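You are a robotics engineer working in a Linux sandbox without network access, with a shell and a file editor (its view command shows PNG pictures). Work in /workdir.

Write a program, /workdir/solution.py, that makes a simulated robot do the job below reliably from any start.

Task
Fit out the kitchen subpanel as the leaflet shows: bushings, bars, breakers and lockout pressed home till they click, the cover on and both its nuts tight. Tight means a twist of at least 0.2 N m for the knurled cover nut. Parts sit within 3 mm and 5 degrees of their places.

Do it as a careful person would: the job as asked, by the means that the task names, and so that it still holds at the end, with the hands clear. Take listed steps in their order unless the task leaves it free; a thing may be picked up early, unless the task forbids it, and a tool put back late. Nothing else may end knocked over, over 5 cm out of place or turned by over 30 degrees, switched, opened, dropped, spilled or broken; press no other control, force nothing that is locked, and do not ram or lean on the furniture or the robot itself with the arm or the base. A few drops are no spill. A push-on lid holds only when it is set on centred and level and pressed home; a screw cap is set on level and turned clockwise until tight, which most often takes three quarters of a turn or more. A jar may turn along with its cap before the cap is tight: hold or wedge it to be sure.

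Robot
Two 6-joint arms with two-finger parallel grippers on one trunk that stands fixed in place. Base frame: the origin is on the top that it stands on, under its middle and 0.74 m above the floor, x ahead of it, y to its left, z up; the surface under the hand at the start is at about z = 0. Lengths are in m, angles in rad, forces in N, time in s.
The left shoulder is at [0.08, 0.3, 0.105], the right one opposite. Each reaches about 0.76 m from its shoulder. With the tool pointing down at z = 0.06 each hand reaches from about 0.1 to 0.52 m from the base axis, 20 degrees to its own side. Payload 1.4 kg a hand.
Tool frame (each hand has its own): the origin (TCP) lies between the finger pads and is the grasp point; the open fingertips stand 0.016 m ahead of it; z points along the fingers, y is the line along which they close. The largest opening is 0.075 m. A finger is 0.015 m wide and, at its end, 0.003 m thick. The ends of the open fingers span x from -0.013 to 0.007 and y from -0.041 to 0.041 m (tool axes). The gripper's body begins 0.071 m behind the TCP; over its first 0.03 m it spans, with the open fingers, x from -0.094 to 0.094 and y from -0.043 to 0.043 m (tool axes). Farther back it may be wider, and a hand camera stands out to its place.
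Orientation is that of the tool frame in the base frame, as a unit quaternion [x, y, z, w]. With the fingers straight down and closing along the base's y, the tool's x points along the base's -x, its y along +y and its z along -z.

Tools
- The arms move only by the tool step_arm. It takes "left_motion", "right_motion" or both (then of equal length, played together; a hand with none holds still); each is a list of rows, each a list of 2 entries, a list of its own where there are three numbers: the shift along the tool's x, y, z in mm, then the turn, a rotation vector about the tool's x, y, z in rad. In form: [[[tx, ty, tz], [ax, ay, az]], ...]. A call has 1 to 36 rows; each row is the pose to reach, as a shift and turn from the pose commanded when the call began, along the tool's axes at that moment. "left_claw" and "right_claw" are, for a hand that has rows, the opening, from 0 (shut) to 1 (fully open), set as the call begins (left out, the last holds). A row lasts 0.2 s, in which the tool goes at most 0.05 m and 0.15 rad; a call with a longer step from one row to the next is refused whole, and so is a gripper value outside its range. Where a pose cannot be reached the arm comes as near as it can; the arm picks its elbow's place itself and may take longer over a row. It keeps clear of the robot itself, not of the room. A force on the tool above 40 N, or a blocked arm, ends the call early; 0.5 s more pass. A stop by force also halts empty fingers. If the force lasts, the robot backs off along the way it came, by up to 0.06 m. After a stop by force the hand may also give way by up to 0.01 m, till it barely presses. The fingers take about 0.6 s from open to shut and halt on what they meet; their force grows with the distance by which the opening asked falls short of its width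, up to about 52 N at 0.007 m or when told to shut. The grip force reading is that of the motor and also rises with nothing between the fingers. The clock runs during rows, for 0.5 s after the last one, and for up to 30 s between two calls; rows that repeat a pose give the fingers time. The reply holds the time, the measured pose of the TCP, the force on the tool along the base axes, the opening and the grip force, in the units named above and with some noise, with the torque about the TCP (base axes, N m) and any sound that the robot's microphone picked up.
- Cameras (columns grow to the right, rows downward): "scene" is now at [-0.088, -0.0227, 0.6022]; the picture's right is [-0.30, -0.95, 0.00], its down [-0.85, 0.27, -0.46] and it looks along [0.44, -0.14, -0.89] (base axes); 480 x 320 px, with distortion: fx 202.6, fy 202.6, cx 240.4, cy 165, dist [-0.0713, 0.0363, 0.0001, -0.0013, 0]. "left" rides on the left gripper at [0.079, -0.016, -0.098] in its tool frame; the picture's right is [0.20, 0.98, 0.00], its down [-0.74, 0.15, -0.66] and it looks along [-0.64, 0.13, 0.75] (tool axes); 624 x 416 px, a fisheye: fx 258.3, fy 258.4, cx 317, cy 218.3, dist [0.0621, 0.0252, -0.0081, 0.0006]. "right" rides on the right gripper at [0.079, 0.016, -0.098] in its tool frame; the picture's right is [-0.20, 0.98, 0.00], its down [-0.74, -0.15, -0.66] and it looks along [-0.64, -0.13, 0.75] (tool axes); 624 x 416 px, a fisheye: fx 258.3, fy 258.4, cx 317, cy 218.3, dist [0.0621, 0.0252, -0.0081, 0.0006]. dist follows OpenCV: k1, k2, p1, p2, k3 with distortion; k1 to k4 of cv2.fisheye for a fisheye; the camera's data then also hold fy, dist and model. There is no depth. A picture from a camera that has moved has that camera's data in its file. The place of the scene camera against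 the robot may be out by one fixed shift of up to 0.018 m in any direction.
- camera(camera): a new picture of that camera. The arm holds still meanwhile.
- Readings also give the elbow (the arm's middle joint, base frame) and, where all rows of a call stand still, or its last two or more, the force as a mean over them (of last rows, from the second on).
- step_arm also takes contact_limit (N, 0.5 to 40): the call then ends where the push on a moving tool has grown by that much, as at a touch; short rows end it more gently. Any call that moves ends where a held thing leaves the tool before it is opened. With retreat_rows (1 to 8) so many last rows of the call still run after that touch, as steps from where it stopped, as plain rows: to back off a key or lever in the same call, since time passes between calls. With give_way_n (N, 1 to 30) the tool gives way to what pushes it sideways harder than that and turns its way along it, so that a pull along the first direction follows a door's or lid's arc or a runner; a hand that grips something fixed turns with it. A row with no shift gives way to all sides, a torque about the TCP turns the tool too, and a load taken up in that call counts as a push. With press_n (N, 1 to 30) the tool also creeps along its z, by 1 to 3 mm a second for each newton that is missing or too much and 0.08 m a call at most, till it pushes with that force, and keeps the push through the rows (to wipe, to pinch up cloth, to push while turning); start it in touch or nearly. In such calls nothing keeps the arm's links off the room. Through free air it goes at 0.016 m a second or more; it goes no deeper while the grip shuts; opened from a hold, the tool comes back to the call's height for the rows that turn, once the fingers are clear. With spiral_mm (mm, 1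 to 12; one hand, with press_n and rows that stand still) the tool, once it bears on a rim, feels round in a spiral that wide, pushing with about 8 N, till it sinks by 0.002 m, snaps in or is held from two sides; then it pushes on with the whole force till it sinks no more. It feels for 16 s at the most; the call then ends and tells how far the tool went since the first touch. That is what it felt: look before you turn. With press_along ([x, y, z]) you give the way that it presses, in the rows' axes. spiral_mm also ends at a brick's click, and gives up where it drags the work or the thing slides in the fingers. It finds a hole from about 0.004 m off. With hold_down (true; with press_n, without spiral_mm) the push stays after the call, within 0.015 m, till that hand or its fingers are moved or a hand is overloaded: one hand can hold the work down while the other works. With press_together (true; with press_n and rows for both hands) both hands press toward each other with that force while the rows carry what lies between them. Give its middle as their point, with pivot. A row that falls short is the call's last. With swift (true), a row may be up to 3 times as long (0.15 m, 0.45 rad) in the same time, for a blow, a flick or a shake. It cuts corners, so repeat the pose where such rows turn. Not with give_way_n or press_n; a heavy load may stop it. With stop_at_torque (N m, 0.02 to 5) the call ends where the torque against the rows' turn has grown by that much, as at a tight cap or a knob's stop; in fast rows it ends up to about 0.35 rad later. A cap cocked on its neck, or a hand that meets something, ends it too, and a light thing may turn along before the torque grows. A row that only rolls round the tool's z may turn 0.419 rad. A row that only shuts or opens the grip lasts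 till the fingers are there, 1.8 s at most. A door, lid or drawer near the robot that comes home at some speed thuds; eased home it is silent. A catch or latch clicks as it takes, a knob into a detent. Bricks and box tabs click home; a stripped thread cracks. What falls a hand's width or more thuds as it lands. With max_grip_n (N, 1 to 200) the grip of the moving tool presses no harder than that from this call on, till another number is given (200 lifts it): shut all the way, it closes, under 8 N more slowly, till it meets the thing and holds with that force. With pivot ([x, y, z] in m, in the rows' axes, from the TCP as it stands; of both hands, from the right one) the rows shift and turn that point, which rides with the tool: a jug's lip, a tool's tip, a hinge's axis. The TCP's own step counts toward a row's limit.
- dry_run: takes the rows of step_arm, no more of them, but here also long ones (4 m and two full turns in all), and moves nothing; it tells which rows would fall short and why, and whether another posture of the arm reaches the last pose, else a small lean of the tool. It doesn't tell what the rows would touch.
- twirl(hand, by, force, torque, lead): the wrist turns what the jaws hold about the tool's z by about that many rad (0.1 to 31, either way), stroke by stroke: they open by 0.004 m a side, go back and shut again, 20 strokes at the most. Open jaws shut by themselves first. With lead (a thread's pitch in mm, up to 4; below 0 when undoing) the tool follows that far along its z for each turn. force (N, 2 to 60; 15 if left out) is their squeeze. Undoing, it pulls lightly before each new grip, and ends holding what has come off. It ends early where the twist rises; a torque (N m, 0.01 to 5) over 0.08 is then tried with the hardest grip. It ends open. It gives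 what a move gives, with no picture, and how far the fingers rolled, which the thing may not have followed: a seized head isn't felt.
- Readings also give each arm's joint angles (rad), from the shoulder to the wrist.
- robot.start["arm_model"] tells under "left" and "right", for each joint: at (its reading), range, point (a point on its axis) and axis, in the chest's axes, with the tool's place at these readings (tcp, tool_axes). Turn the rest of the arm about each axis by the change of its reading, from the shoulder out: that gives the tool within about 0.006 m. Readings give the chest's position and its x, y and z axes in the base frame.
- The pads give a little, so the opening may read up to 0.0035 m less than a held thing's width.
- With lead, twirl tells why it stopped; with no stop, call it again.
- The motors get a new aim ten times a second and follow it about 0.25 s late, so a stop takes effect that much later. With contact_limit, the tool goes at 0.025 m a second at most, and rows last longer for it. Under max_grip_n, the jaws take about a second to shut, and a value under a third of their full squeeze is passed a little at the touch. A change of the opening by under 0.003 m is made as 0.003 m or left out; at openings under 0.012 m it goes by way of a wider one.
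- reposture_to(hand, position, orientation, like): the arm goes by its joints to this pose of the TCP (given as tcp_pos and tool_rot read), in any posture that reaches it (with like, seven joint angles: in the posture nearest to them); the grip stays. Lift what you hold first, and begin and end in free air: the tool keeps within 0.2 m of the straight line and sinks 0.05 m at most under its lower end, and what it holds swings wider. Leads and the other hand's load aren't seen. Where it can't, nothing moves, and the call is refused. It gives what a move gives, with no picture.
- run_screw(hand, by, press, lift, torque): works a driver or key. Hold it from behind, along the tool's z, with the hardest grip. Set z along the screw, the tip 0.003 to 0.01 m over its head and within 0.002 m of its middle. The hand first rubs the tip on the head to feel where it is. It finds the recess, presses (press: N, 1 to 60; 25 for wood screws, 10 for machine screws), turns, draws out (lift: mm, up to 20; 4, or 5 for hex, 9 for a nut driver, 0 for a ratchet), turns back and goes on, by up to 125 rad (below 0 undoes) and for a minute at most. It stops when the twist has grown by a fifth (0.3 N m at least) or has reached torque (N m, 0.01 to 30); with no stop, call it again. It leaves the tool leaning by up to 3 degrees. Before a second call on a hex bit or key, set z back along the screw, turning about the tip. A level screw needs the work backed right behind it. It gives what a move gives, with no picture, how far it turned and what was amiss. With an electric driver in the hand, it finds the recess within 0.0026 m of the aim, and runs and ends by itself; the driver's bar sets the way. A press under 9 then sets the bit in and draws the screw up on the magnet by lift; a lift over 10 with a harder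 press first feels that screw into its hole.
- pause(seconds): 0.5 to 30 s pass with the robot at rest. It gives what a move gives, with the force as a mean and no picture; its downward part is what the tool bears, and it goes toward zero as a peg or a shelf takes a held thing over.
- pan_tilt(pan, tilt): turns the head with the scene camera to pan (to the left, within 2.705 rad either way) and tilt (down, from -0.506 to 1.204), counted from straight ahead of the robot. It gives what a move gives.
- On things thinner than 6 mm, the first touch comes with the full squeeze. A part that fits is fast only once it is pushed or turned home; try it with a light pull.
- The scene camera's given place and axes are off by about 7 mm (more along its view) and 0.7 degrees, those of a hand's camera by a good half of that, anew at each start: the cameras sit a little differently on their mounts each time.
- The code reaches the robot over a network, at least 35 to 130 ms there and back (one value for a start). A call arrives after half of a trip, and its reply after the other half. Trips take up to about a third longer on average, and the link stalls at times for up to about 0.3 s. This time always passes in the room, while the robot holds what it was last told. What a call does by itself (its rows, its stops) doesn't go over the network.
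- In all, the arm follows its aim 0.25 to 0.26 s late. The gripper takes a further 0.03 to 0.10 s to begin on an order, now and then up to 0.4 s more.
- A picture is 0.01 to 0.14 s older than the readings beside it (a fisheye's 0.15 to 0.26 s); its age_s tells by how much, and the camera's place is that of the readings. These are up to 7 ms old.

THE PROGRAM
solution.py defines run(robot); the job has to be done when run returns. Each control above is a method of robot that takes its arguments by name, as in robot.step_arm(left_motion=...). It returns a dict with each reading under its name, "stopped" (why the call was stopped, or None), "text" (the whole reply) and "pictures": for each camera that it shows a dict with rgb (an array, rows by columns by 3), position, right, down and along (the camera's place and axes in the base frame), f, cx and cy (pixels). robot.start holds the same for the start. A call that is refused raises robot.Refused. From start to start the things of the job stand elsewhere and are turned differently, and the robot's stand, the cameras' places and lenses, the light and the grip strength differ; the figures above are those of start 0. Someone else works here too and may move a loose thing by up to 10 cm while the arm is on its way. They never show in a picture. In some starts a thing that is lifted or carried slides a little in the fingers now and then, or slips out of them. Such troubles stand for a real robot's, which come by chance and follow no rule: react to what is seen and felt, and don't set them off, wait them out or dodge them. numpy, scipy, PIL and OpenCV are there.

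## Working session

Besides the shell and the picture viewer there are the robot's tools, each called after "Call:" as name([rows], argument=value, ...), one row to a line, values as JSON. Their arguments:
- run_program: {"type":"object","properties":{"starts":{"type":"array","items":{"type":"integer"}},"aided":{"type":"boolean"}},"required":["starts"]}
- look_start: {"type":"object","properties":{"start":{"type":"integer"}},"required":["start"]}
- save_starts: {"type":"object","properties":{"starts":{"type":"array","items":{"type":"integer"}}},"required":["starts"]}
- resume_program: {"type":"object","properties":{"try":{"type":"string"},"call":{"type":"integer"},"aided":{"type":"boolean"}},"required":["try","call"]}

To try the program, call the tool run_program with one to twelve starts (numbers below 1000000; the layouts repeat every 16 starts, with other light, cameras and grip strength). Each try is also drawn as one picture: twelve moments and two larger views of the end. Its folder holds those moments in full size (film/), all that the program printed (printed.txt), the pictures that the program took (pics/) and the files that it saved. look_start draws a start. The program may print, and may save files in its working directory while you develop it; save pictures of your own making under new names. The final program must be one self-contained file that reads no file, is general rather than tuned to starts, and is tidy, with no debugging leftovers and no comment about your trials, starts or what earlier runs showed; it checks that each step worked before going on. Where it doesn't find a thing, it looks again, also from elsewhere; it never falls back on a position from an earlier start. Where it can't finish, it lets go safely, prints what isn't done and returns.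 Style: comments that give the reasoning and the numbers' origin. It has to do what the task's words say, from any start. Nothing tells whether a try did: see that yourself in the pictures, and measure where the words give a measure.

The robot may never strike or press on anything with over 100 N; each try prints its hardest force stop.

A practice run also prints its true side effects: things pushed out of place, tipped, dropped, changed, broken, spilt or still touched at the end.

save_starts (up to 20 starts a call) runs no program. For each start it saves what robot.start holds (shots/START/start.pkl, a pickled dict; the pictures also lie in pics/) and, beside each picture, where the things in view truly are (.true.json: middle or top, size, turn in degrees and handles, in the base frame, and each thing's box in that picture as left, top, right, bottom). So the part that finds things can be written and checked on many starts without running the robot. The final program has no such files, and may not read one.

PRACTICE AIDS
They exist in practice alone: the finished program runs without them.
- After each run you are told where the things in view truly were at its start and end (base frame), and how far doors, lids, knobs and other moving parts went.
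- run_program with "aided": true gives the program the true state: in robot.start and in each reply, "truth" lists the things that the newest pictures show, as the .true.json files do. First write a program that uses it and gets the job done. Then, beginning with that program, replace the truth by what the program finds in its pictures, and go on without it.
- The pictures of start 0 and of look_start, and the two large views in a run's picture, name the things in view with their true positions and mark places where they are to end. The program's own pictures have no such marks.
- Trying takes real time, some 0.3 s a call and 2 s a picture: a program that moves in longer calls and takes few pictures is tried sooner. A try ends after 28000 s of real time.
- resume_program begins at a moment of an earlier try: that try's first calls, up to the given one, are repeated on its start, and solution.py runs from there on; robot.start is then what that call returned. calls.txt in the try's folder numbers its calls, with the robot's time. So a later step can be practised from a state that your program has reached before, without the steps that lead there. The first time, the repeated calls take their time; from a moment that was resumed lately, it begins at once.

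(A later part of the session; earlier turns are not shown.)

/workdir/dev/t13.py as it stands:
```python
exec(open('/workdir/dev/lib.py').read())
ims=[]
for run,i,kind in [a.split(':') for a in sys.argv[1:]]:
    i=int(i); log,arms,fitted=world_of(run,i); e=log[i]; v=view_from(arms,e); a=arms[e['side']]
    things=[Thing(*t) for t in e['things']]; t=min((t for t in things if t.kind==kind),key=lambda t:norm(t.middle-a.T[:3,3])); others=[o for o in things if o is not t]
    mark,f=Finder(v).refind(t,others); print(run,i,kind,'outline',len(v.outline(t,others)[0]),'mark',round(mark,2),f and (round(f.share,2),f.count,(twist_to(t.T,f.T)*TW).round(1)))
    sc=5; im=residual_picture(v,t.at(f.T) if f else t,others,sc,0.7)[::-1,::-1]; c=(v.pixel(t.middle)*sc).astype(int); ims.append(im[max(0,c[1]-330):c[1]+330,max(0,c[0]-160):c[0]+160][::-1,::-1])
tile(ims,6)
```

```bash
cd /workdir; python dev/ba2.py bushing nut neutral ground main yellow blue white cover lockout; python dev/t13.py 010_start7:42:neutral 010_start7:55:ground 010_start7:51:ground 010_start7:52:ground 010_start10:47:neutral 010_start10:53:ground 010_start10:37:neutral 010_start10:38:neutral 010_start10:40:neutral 010_start9:56:neutral 010_start9:72:ground 010_start9:45:bushing
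```

```text
== yellow 81
 0 black   found 0.73 w 26.3 xl -37.8+0.0 yl -12.4-0.0 zl 0.0-0.1 xh 37.8+0.1 yh 12.4-0.1 zh 40.0-0.6
 1 yellow  found 0.88 w 25.5 xl -23.0+0.0 yl -12.4+0.1 zl 40.0-0.5 xh 23.0+0.0 yh 12.4+0.0 zh 56.0-0.1
 2 black   found 0.70 w 11.5 xl -14.1+0.0 yl -5.7+0.1 zl 56.0+1.0 xh -5.8-0.1 yh 5.7-0.1 zh 67.0+0.2
 3 steel   found 0.93 w  6.2 cx -30.5-0.1 cy 0.0-0.0 r 4.3+0.2 zh 40.4+0.2
shares [0.12 0.69 0.77 0.85 0.9 ] 83
== white 13
 0 white   found 0.99 w 22.0 xl -37.8-0.1 yl -12.4+0.0 zl 0.0+0.3 xh 37.8+0.3 yh 12.4+0.0 zh 40.0-0.3
 1 white   found 0.99 w 11.9 xl -23.0+0.2 yl -12.4-0.1 xh 23.0+0.0 yh 12.4+0.3 zh 56.0-0.2
 2 black   found 0.92 w 11.2 xl -14.1-0.1 yl -5.7-0.0 zl 56.0+0.5 xh -5.8-0.2 yh 5.7-0.1 zh 67.0-0.0
 3 steel   found 0.92 w  6.7 cx -30.5-0.2 cy 0.0-0.1 r 4.3-0.0 zh 40.4-0.2
shares [0.88 0.92 0.97 0.97 0.98] 13
== blue 82
 0 black   found 0.64 w 22.3 xl -37.8+0.1 yl -12.4+0.1 zl 0.0-0.1 xh 37.8-0.0 yh 12.4-0.1 zh 40.0-0.5
 1 blue    found 0.95 w 26.4 xl -23.0+0.2 yl -12.4-0.0 zl 40.0-0.2 xh 23.0-0.1 yh 12.4+0.1 zh 56.0-0.0
 2 black   found 0.86 w 10.7 xl -14.1-0.0 yl -5.7-0.1 zl 56.0+0.7 xh -5.8+0.0 yh 5.7-0.1 zh 67.0+0.1
 3 steel   found 0.94 w  5.2 cx -30.5-0.2 cy 0.0-0.1 r 4.3+0.1 zh 40.4+0.2
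shares [0.39 0.47 0.78 0.82 0.88] 89
== main 19
 0 black   found 0.86 w 33.7 xl -37.8+0.0 yl -26.3+0.1 zl 0.0+0.2 xh 37.8+0.3 yh 26.3-0.1 zh 40.0-0.5
 1 black   found 0.75 w 17.7 xl -23.0+0.2 yl -26.3-0.1 zl 40.0-0.4 xh 23.0+0.1 yh 26.3+0.0 zh 56.0-0.3
 2 black   found 0.86 w  5.8 xl -14.1-0.1 yl -19.5-0.2 zl 56.0+0.4 xh -5.8+0.0 yh 19.5+0.0 zh 67.0+0.1
 3 steel   found 0.97 w  7.6 cx -30.5-0.3 cy -14.0+0.0 r 4.3+0.2 zh 40.4+0.3
 4 steel   found 0.97 w  7.8 cx -30.5-0.2 cy 14.0+0.2 r 4.3+0.2 zh 40.4+0.3
shares [0.53 0.68 0.81 0.87 0.89] 20
== neutral 18
 0 white   found 0.93 w 18.8 xl -7.0-0.1 yl -40.0+0.1 xh 7.0+0.0 yh 40.0-0.2
 1 steel   found 0.69 w 20.9 xl -5.2+0.1 yl -37.8-0.0 zl 12.8-0.4 xh 5.2+0.0 yh 37.8+0.2 zh 21.6+0.1
shares [0.21 0.3  0.47 0.7  0.89] 27
== ground 46
 0 green   found 0.79 w 12.8 xl -7.0+0.1 yl -40.0-0.1 xh 7.0-0.2 yh 40.0-0.0
 1 steel   found 0.85 w 17.0 xl -5.2+0.2 yl -37.8-0.1 zl 12.8+0.1 xh 5.2-0.1 yh 37.8+0.2 zh 21.6+0.1
shares [0.19 0.49 0.72 0.83 0.92] 49
== bushing 63
 0 orange  found 0.80 w  1.1 r 9.7+0.0
 1 orange  found 0.88 w 29.1 r 15.0+0.0 zh 21.3-0.2
shares [0.15 0.25 0.82 0.91 0.94] 69
== lockout 16
 0 red     found 0.96 w 31.0 zh 20.0-0.2
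shares [0.23 0.72 0.93 0.99 1.  ] 17
== nut 42
 0 brass   found 0.94 w 26.3 zl 0.0+0.3 r 12.9+0.1 zh 13.7-0.0
 1 bore    found 0.86 w  8.6 r 2.8+0.2 zh 13.8-0.2
shares [0.13 0.19 0.84 0.94 0.97] 48
== cover 20
 0 lid     found 0.94 w 26.6 xl -105.0+0.1 yl -140.0+0.0 zl 0.0-0.7 xh 20.0+0.2 yh 140.0-0.1 zh 3.0+0.1
 1 lid     found 0.94 w 25.3 xl 69.4+0.4 yl -140.0+0.2 zl 0.0-0.4 xh 105.0-0.1 yh 140.0-0.1 zh 3.0+0.1
 2 lid     found 0.97 w  5.2 yl 112.4+0.4 zl 0.0-0.1 yh 140.0-0.3 zh 3.0+0.1
 3 lid     found 0.86 w  8.1 yl -140.0+0.1 zl 0.0-0.3 yh -112.4-0.3 zh 3.0+0.0
 4 black   found 0.70 w 20.1 xl -19.7+0.2 yl -34.3+0.2 zl 3.0+0.2 xh -6.5-0.1 yh 34.3-0.4 zh 30.0-0.1
 5 label   found 0.96 w 18.0 xl -81.7-0.3 yl -40.0+0.1 xh -53.9-0.3 yh 40.0-0.2 zh 3.1+0.5
 7 hole    found 0.95 w  3.9 cx -30.0-0.1 r 3.8-0.0 zh 3.0+0.3
 8 hole    found 1.00 w  3.7 cx -30.0+0.0 cy -119.0-0.1 r 3.8+0.2 zh 3.0+0.3
shares [0.2  0.24 0.86 0.89 0.94] 22
010_start7 42 neutral outline 75 mark 0.53 (0.48, 55, array([-6.7, -3.3,  0.1,  0. ,  0. ,  1.4]))
010_start7 55 ground outline 48 mark 0.57 (0.9, 48, array([-0.9, -0.5,  3. ,  0.8,  0.1, -1. ]))
010_start7 51 ground outline 111 mark 0.7 (0.79, 135, array([ 0.6, -7.4,  5.7, -1.1, -1.3, -1. ]))
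010_start7 52 ground outline 141 mark 0.62 (0.72, 141, array([ 0.3, -2.9,  4.1, -1.4, -0.1, -0.2]))
010_start10 47 neutral outline 36 mark 0.84 (0.92, 36, array([-1. ,  0.9, -0.2,  0. , -0. ,  0.2]))
010_start10 53 ground outline 48 mark 0.56 (0.91, 50, array([-6.7, -1.7,  1.5, -0.5, -0. , -0.5]))
010_start10 37 neutral outline 120 mark 0.88 (0.95, 101, array([ 2.9,  0.1,  4.6, -0.2,  0.7,  0.6]))
010_start10 38 neutral outline 135 mark 0.63 (0.76, 135, array([ 1.2,  0.4,  0.8, -0.6,  0.4, -0.1]))
010_start10 40 neutral outline 125 mark 0.56 (0.67, 125, array([ 0.8,  2.3,  2.5,  0.1,  0.5, -0. ]))
010_start9 56 neutral outline 107 mark 0.73 (0.92, 49, array([-4.4,  1.4, -1.4, -0.6, -0. ,  1. ]))
010_start9 72 ground outline 141 mark 0.51 (0.71, 132, array([ 1. ,  3.1,  3.9, -1.5,  0.7, -0.4]))
010_start9 45 bushing outline 35 mark 0.83 (0.91, 41, array([ 7.8, -3.7,  0.7,  0. ,  0. , -0. ]))
```

View /workdir/tmp/a.png

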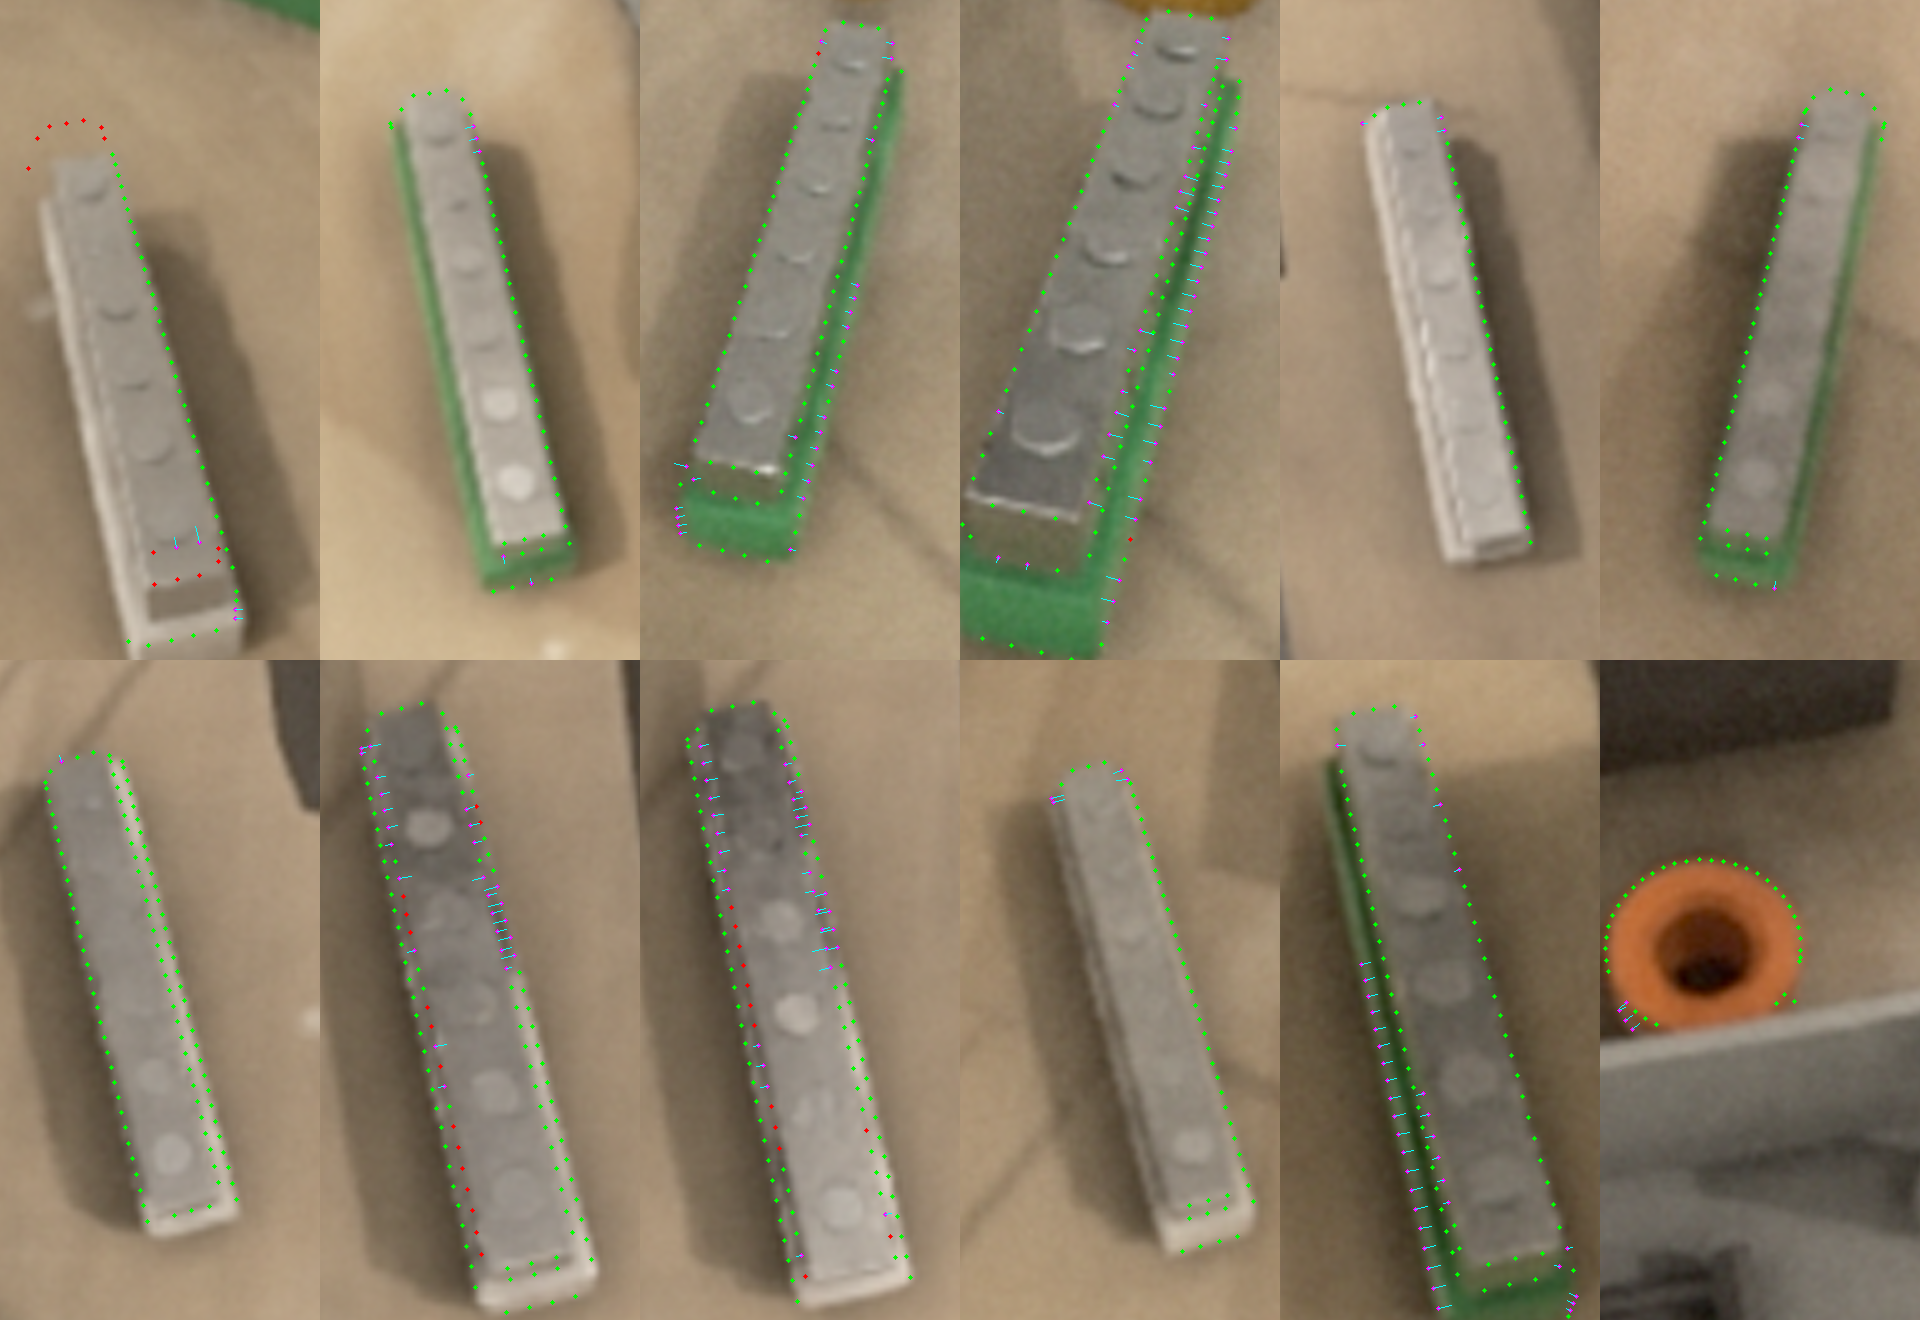

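```bash
cd /workdir && wc -l src/*.py dev/*.py && ls runs | tail -20 && cat dev/build.sh dev/e6.py dev/devlog.py
```

```text
   149 src/a_geom.py
   178 src/b_shapes.py
   184 src/c_vision.py
   194 src/c_vision2.py
   188 src/d_body.py
   185 src/e_arm.py
   113 src/f_route.py
   110 src/g_grasp.py
   100 src/h_world.py
   131 src/i_job.py
   319 src/j_job.py
    33 dev/ba.py
    47 dev/ba2.py
    36 dev/base0.py
    35 dev/base1.py
    34 dev/cam.py
    20 dev/devlog.py
    15 dev/e1.py
    12 dev/e2.py
    49 dev/e3.py
    40 dev/e4.py
    25 dev/e5.py
    17 dev/e6.py
    38 dev/fitfinger.py
    55 dev/fitgeo.py
    60 dev/fitgeo2.py
    15 dev/geo.py
    33 dev/kin.py
    82 dev/lib.py
    29 dev/mkset.py
    12 dev/mkset2.py
    56 dev/sfm.py
    91 dev/shapes_dev.py
    13 dev/show.py
    21 dev/t1.py
    16 dev/t10.py
    28 dev/t11.py
     8 dev/t12.py
     8 dev/t13.py
    37 dev/t14.py
    31 dev/t2.py
    14 dev/t3.py
    16 dev/t4.py
    25 dev/t5.py
    21 dev/t6.py
    17 dev/t7.py
    11 dev/t8.py
    28 dev/t9.py
    14 dev/tile.py
  2993 total
002_start1
003_start0
004_start0
005_start0
006_start0
007_start12
007_start3
007_start6
007_start7
008_start3
008_start7
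009_start10
009_start7
009_start9
010_start10
010_start7
010_start9
#!/bin/bash
# build.sh [extra files...] : development build
cd /workdir; cat src/*.py dev/devlog.py "$@" > solution.py; python -m py_compile solution.py
import traceback
def run(robot):
    job=Job(robot); _JOB[0]=job; job.dev_things=lambda: job.world.things()
    try:
        job.get_ready()
        for k,stp in enumerate(STEPS):
            dev_print('=====',k,stp.kind,'cpu',round(_time.process_time()))
            for attempt in range(3):
                try: job.fit_part(stp); break
                except Trouble as t:
                    dev_print('TROUBLE',t)
                    try: job.recover(stp)
                    except Trouble as t:
                        dev_print('TROUBLE IN RECOVERY',t)
                        if job.out.held: return
    except Exception: dev_print(traceback.format_exc())
    finally: dev_save(robot.start)
import pickle as _pk, time as _time, os as _os
np.set_printoptions(suppress=True,linewidth=190,precision=3)
TW=np.array([1000]*3+[1/DEG]*3)
_LOG=[];_MOV=[];_N=[0];_TAG=['']; _JOB=[None]
def dev_tag(t): _TAG[0]=t
def dev_picture(arm,pic,view):
    j=_JOB[0]
    _LOG.append(dict(name=_TAG[0],pic=pic,side=arm.side,q=arm.q.copy(),w=arm.opening,cal=arm.calibration.values.copy(),place=view.place.copy(),T=arm.T,time=arm.reply.get('time'),held=arm.held and (arm.held.kind,arm.held.T.copy()),
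        things=[(t.kind,t.T.copy()) for t in j.dev_things()] if j else []))
def dev_move(arm,args):
    r=arm.reply
    extra=[l for l in r['text'].split('\n') if l and not any(l.startswith(x) for x in ('left_','right_','time','chest','head','left joints allow','right joints allow'))]
    _MOV.append(dict(tag=_TAG[0],side=arm.side,aim=arm.aim.copy(),q=arm.q.copy(),T=arm.T,bias=arm.bias.copy(),args={k:(len(v) if 'motion' in k else v) for k,v in args.items()},rep={k:v for k,v in r.items() if k not in('pictures','text')},extra=extra))
    if extra or r['stopped']: dev_print('  note',arm.side,r['stopped'],extra)
def dev_print(*a):
    with open('dev.txt','a') as f: print(f"[{_MOV[-1]['rep']['time'] if _MOV else 0:.0f}s p{len(_LOG)} m{len(_MOV)}]",*a,file=f)
def dev_save(start=None):
    _pk.dump(_LOG,open('log.pkl','wb')); _pk.dump(_MOV,open('mov.pkl','wb'))
    if start is not None: _pk.dump(start,open('start.pkl','wb'))
def dev_candidate(*a): pass
```

```bash
cd /workdir && cat src/a_geom.py src/b_shapes.py
```

```text
import copy
import itertools
import math
from collections import namedtuple

import cv2
import numpy as np
from scipy.ndimage import map_coordinates
from scipy.optimize import least_squares
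from scipy.spatial.transform import Rotation

MM = 1e-3
DEG = np.pi / 180
UP = np.array([0.0, 0.0, 1.0])


# ----------------------------------------------------------------------------
# Poses: 4 x 4 matrices.  A "twist" is a shift and a rotation vector.
# ----------------------------------------------------------------------------

def rot(v):
    return cv2.Rodrigues(np.asarray(v, float).reshape(3, 1))[0]


def rotvec(R):
    return Rotation.from_matrix(R).as_rotvec()


def pose(p=(0, 0, 0), R=None):
    T = np.eye(4)
    T[:3, 3] = p
    if R is not None:
        T[:3, :3] = R
    return T


def flat(x, y, yaw=0.0, z=0.0):
    """The pose of a thing that stands upright."""
    return pose((x, y, z), rot(UP * yaw))


def inv(T):
    return pose(-T[:3, :3].T @ T[:3, 3], T[:3, :3].T)


def apply(T, X):
    return np.asarray(X, float) @ T[:3, :3].T + T[:3, 3]


def moved(T, twist):
    """T shifted and turned along and about its own axes."""
    return T @ pose(twist[:3], rot(twist[3:]))


def twist_to(A, B):
    """The twist that moves A to B."""
    D = inv(A) @ B
    return np.r_[D[:3, 3], rotvec(D[:3, :3])]


def shifted(T, d):
    """T shifted along the outer frame's axes."""
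    return pose(T[:3, 3] + d, T[:3, :3])


def raised(T, h):
    return shifted(T, UP * h)


def blend(A, B, f):
    return moved(A, f * twist_to(A, B))


def yaw_of(T):
    return np.arctan2(T[1, 0] - T[0, 1], T[0, 0] + T[1, 1])


def tilt_of(T):
    return np.arccos(np.clip(T[2, 2], -1, 1))


def wrap(a, period=2 * np.pi):
    return (a + period / 2) % period - period / 2


def unit(v):
    return v / (np.linalg.norm(v, axis=-1, keepdims=True) + 1e-12)


def norm(v):
    return float(np.linalg.norm(v))


def hand_down(yaw, lean=(0.0, 0.0)):
    """The tool's axes: fingers down, the camera looking toward `yaw`, then the
    fingertips swung by the angle |lean| toward the level direction `lean`."""
    return rot((lean[1], -lean[0], 0)) @ rot(UP * yaw) @ np.diag([-1.0, 1.0, -1.0])


class Lens:
    """Between a camera's own axes (right, down, along) and its pixels."""

    def __init__(self, pic):
        self.f = np.array([pic["f"], pic.get("fy", pic["f"])], float)
        self.c = np.array([pic["cx"], pic["cy"]], float)
        self.k = np.array(pic["dist"], float)
        self.fisheye = pic["model"] == "fisheye"
        self.size = pic["rgb"].shape[1::-1]

    def _stretch(self, t):
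        k, t2 = self.k, t * t
        return 1 + t2 * (k[0] + t2 * (k[1] + t2 * (k[2] + t2 * k[3])))

    def _distort(self, xy):
        k, x, y = self.k, xy[..., 0], xy[..., 1]
        r2 = x * x + y * y
        g = 1 + r2 * (k[0] + r2 * (k[1] + r2 * k[4]))
        return np.stack([x * g + 2 * k[2] * x * y + k[3] * (r2 + 2 * x * x),
                         y * g + 2 * k[3] * x * y + k[2] * (r2 + 2 * y * y)], -1)

    def pixel(self, X):
        if not self.fisheye:
            return self._distort(X[..., :2] / np.maximum(X[..., 2:], 1e-3)) * self.f + self.c
        r = np.hypot(X[..., 0], X[..., 1]) + 1e-12
        t = np.arctan2(r, X[..., 2])
        return X[..., :2] * (t * self._stretch(t) / r)[..., None] * self.f + self.c

    def ray(self, uv):
        d = (np.asarray(uv, float) - self.c) / self.f
        if not self.fisheye:
            xy = d
            for _ in range(12):
                xy = xy + d - self._distort(xy)
            return unit(np.concatenate([xy, np.ones_like(xy[..., :1])], -1))
        r = np.hypot(d[..., 0], d[..., 1]) + 1e-12
        t = r
        for _ in range(8):
            t = r / self._stretch(t)
        return np.concatenate([d * (np.sin(t) / r)[..., None], np.cos(t)[..., None]], -1)

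    def slope(self, X):
        """d pixel / d X, n x 2 x 3."""
        uv = self.pixel(X)
        return np.stack([(self.pixel(X + 1e-6 * e) - uv) / 1e-6 for e in np.eye(3)], -1)


def camera_place(pic):
    u, _, vt = np.linalg.svd(np.array([pic["right"], pic["down"], pic["along"]], float).T)
    return pose(pic["position"], u @ vt)


# ----------------------------------------------------------------------------
# The things as blocks and upright discs.  Sizes are in mm, measured from many
# hand-camera pictures of the parts.  Each thing's origin is the middle of its
# foot, and its axes are those of the box once it is fitted: x to the back,
# y to the left.
# ----------------------------------------------------------------------------

# How the hand cameras show an upward face of each material (sRGB).
COLOURS = dict(wood=(135, 115, 88), grey=(70, 68, 63), rim=(116, 111, 101), lid=(135, 132, 124), black=(44, 41, 38),
               white=(163, 154, 140), steel=(115, 110, 100), hole=(23, 19, 13), copper=(103, 56, 32),
               green=(44, 96, 50), yellow=(170, 132, 27), blue=(49, 74, 128), orange=(170, 82, 37),
               bore=(53, 23, 10), red=(161, 51, 43), brass=(126, 87, 30), paper=(191, 181, 164),
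               card=(107, 100, 87), label=(205, 173, 40))
# The light comes from above: upright faces are this much darker, in logs, but for those that the bench lights up.
SHADE, LIT_SIDES = 0.4, dict(white=0.12, green=0.12, rim=0.0)


def tint(rgb):
    """Log brightness and two log colour ratios; a shadow changes only the first."""
    r, g, b = np.moveaxis(np.log(np.asarray(rgb, np.float32) + 12), -1, 0)
    return np.stack([(r + g + b) / 3, 1.5 * (r - g), 1.2 * ((r + g) / 2 - b)], -1)


Solid = namedtuple("Solid", "round colour lo hi sharp")  # sharp: its edges show well enough to fit


def block(colour, x, y, z, sharp=True):
    """x, y and z are ranges; one number h stands for -h to h."""
    lo, hi = np.array([sorted(r) if np.ndim(r) else (-r, r) for r in (x, y, z)], float).T * MM
    return Solid(False, colour, lo, hi, sharp)


def disc(colour, x, y, r, z, sharp=True):
    return block(colour, (x - r, x + r), (y - r, y + r), z, sharp)._replace(round=True)


def frame(colour, x, y, wall, z, sharp=True):
    """Four walls inside the ranges x and y."""
    return [block(colour, (x[0], x[0] + wall), y, z, sharp), block(colour, (x[1] - wall, x[1]), y, z, sharp),
            block(colour, x, (y[0], y[0] + wall), z, sharp), block(colour, x, (y[1] - wall, y[1]), z, sharp)]


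class Shape:
    """Solids, with points along their edges to look for in a picture.
    With `slant`, the whole leans back by that much x for each z."""

    def __init__(self, solids, spacing=2.5 * MM, slant=0.0):
        self.solids = solids
        self.lean, self.unlean = (np.eye(3) + np.outer(UP, (s, 0, 0)) for s in (slant, -slant))
        self.round = np.array([s.round for s in solids])
        self.lo, self.hi = np.array([s.lo for s in solids]), np.array([s.hi for s in solids])
        self.tint = tint([COLOURS[s.colour] for s in solids])
        self.shade = np.outer([LIT_SIDES.get(s.colour, SHADE) for s in solids], (1, 0, 0))
        lo, hi = (self.lo @ self.lean).min(0), (self.hi @ self.lean).max(0)
        self.middle, self.half, self.radius = (lo + hi) / 2, (hi - lo) / 2, norm(hi - lo) / 2
        # Points along one straight edge err alike, so each of a long edge's counts less.
        self.fixed_edges = [(P @ self.lean, unit(D @ self.lean), np.full(len(P), k), np.full(len(P), 0.6 if s.round else min(1, 2 / len(P) ** 0.5)))
                            for k, s in enumerate(solids) if s.sharp for P, D in self._edges_of(s, spacing)]

    @staticmethod
    def _edges_of(s, spacing):
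        size, middle = s.hi - s.lo, (s.lo + s.hi) / 2
        printed = size[2] < 0.5 * MM
        if s.round:
            a = np.linspace(0, 2 * np.pi, max(16, int(4 * size[0] / spacing)), endpoint=False)
            out, along = np.c_[np.cos(a), np.sin(a), 0 * a], np.c_[-np.sin(a), np.cos(a), 0 * a]
            for end in (1,) if printed else (-1, 1):
                yield middle + (out + end * UP) * size / 2, along
            return
        for axis in range(3):
            n = int((size[axis] - 2 * MM) / spacing)  # corners are blurred: keep 1 mm from them
            along = np.eye(3)[axis]
            for signs in itertools.product((-1, 1), (1,) if printed else (-1, 1)) if n > 0 else ():
                steps = ((np.arange(n) + 0.5) / n - 0.5) * (size[axis] - 2 * MM)
                yield middle + np.insert(signs, axis, 0) * size / 2 + np.outer(steps, along), np.tile(along, (n, 1))

    def edges(self, eye):
        """Points, their directions, solids and weights, with the discs' outlines as seen from eye."""
        parts = list(self.fixed_edges)
        for k, s in enumerate(self.solids):
            if s.round and s.sharp and s.hi[2] - s.lo[2] > 4 * MM:
                middle, r = (s.lo + s.hi)[:2] / 2, (s.hi[0] - s.lo[0]) / 2
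                v = eye[:2] - middle
                z = s.lo[2] + (s.hi[2] - s.lo[2]) * np.array([0.2, 0.4, 0.6, 0.8])
                for a in np.arctan2(v[1], v[0]) + np.array([-1, 1]) * np.arccos(r / max(r, norm(v))):
                    xy = middle + r * np.array([np.cos(a), np.sin(a)])
                    parts.append((np.c_[np.tile(xy, (4, 1)), z], np.tile(UP, (4, 1)), np.full(4, k), np.ones(4)))
        return [np.concatenate(column) for column in zip(*parts)]

    def cast(self, eye, rays):
        """Where rays first hit: the distance, the solid and the axis of the face."""
        eye, rays = eye @ self.unlean, rays @ self.unlean + 1e-12
        best, solid, face = np.full(len(rays), np.inf), np.zeros(len(rays), int), np.zeros(len(rays), int)
        per = np.ascontiguousarray(1 / rays.T)
        level = (rays[:, :2] ** 2).sum(1)
        for k, s in enumerate(self.solids):
            a, b = (s.lo - eye)[:, None] * per, (s.hi - eye)[:, None] * per
            near, far = np.minimum(a, b), np.maximum(a, b)
            if s.round:
                c, r = ((s.lo + s.hi) / 2 - eye)[:2], (s.hi[0] - s.lo[0]) / 2
                ahead = rays[:, :2] @ c
                square = ahead ** 2 - level * (c @ c - r * r)
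                root = np.sqrt(np.maximum(square, 0))
                near[:2], far[:2] = np.where(square > 0, (ahead - root) / level, np.inf), (ahead + root) / level
            t = near.max(0)
            hit = (t < far.min(0)) & (t > 0) & (t < best)
            best[hit], solid[hit], face[hit] = t[hit], k, near[:, hit].argmax(0)
        return best, solid, face

    def distance(self, points):
        """From each point to the nearest solid; below zero inside one."""
        out = np.abs((points @ self.unlean)[:, None] - (self.lo + self.hi) / 2)
        over = out - (self.hi - self.lo) / 2
        if self.round.any():
            rim = np.hypot(out[:, self.round, 0], out[:, self.round, 1]) - (self.hi - self.lo)[self.round, 0] / 2
            over[:, self.round, 0], over[:, self.round, 1] = rim, -1.0
        over[..., 0] /= norm(self.lean[2])
        return (np.linalg.norm(np.maximum(over, 0), axis=2) + np.minimum(over.max(2), 0)).min(1)


FLOOR, RIM, STUD_TOP = 16.0, 62.0, 76.0
HOLES = [(-68.0, y) for y in (90.0, 30.0, -30.0, -90.0)]
HOLDERS = dict(neutral=(-30.0, 52.0), ground=(-30.0, -52.0))
STUDS = [(-30.0, 119.0), (-30.0, -119.0)]
RAIL_X, RAIL_FLOOR, PITCH = 45.0, 19.5, 28.0


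def box_solids():
    solids = [block("grey", 98, 133, (14, FLOOR), sharp=False)] + frame("rim", (-100, 100), (-135, 135), 3, (13, RIM))
    solids += frame("grey", (-97, 97), (-132, 132), 0.05, (FLOOR, RIM - 0.05), sharp=False)  # the walls are dark inside
    solids += [block("wood", x, 159, (0, 12), sharp=False) for x in ((-46, -17), (57, 86))]
    solids += [disc("hole", x, y, 11.1, (FLOOR, FLOOR + 0.05)) for x, y in HOLES]
    for colour, (x, y) in zip(("white", "green"), HOLDERS.values()):
        solids += frame(colour, (x - 11.2, x + 11.2), (y - 44.2, y + 44.2), 4, (FLOOR, 25))
        solids += [block(colour, (x - 10, x + 10), (y - 43, y + 43), (FLOOR, 17), sharp=False)]
    for x, y in STUDS:
        solids += [disc("grey", x, y, 6.6, (FLOOR, RIM)), disc("white", x, y, 3, (RIM, STUD_TOP))]
    solids += [block("black", (2, 88), 112, (FLOOR, RAIL_FLOOR), sharp=False),
               block("black", (2, 6), 116.5, (FLOOR, 31)), block("black", (84, 88), 116.5, (FLOOR, 31), sharp=False),
               block("copper", (47, 69.4), 106.4, (RAIL_FLOOR, RAIL_FLOOR + 0.3))]
    solids += [block("black", (3, 87), (k * PITCH - 1, k * PITCH + 1), (FLOOR, 27)) for k in (-4, -3, -2, -1, 0, 1, 2, 4)]
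    return solids


def breaker_solids(body, top, half, handle, screws):
    return [block(body, 37.8, half, (0, 40)), block(top, 23, half, (40, 56)),
            block("black", (-14.1, -5.8), handle, (56, 67))] + [disc("steel", -30.5, y, 4.3, (40, 40.4)) for y in screws]


def bar_solids(colour):
    return [block(colour, 7, 40, (0, 12.8)), block("steel", 5.2, 37.8, (12.8, 21.6))]


SHAPES = {kind: Shape(solids) for kind, solids in dict(
    bushing=[disc("orange", 0, 0, 9.7, (0, 10.5)), disc("orange", 0, 0, 15, (10.5, 21.3)),
             disc("bore", 0, 0, 7.7, (21.3, 21.35), sharp=False)],
    neutral=bar_solids("white"), ground=bar_solids("green"),
    main=breaker_solids("black", "black", 26.3, 19.5, (-14, 14)),
    yellow=breaker_solids("black", "yellow", 12.4, 5.7, (0,)),
    blue=breaker_solids("black", "blue", 12.4, 5.7, (0,)),
    white=breaker_solids("white", "white", 12.4, 5.7, (0,)),
    cover=[block("lid", (-105, 20), 140, (0, 3)), block("lid", (69.4, 105), 140, (0, 3)),
           block("lid", (20, 69.4), (112.4, 140), (0, 3)), block("lid", (20, 69.4), (-140, -112.4), (0, 3)),
           block("black", (-19.7, -6.5), 34.3, (3, 30)), block("label", (-81.7, -53.9), 40, (3, 3.1)),
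           block("white", (73.7, 83.2), 110, (3, 3.1))] + [disc("hole", x, y, 3.8, (3, 3.05)) for x, y in STUDS],
    nut=[disc("brass", 0, 0, 12.9, (0, 13.7)), disc("bore", 0, 0, 2.8, (13.7, 13.75))],
    lockout=[block("red", 8, 23.4, (0, 20))]).items()}
SHAPES["box"] = Shape(box_solids(), 4 * MM)
# The leaflet stands on a plate, its origin in the middle of its lower edge, with a prop behind it.
SHAPES["leaflet"] = Shape([block("paper", (0, 3), 210, (0, 259)), block("card", (3, 190), 210, (0, 2)),
                           block("card", (3, 90), 160, (2, 130), sharp=False)], 8 * MM, slant=0.52)
# The robot's own feet: the head's mast, and each arm's plate and pedestal.
SHAPES["mast"] = Shape([disc("grey", -30, 0, 55, (0, 600), sharp=False)])
SHAPES["pedestal"] = Shape([block("black", 32, 102, (0, 5), sharp=False), disc("black", 0, 0, 48, (0, 150), sharp=False)])
# The room that a parked arm takes, from its base along its swing.
SHAPES["parked arm"] = Shape([block("black", (-60, 300), 65, (120, 480), sharp=False)])
```

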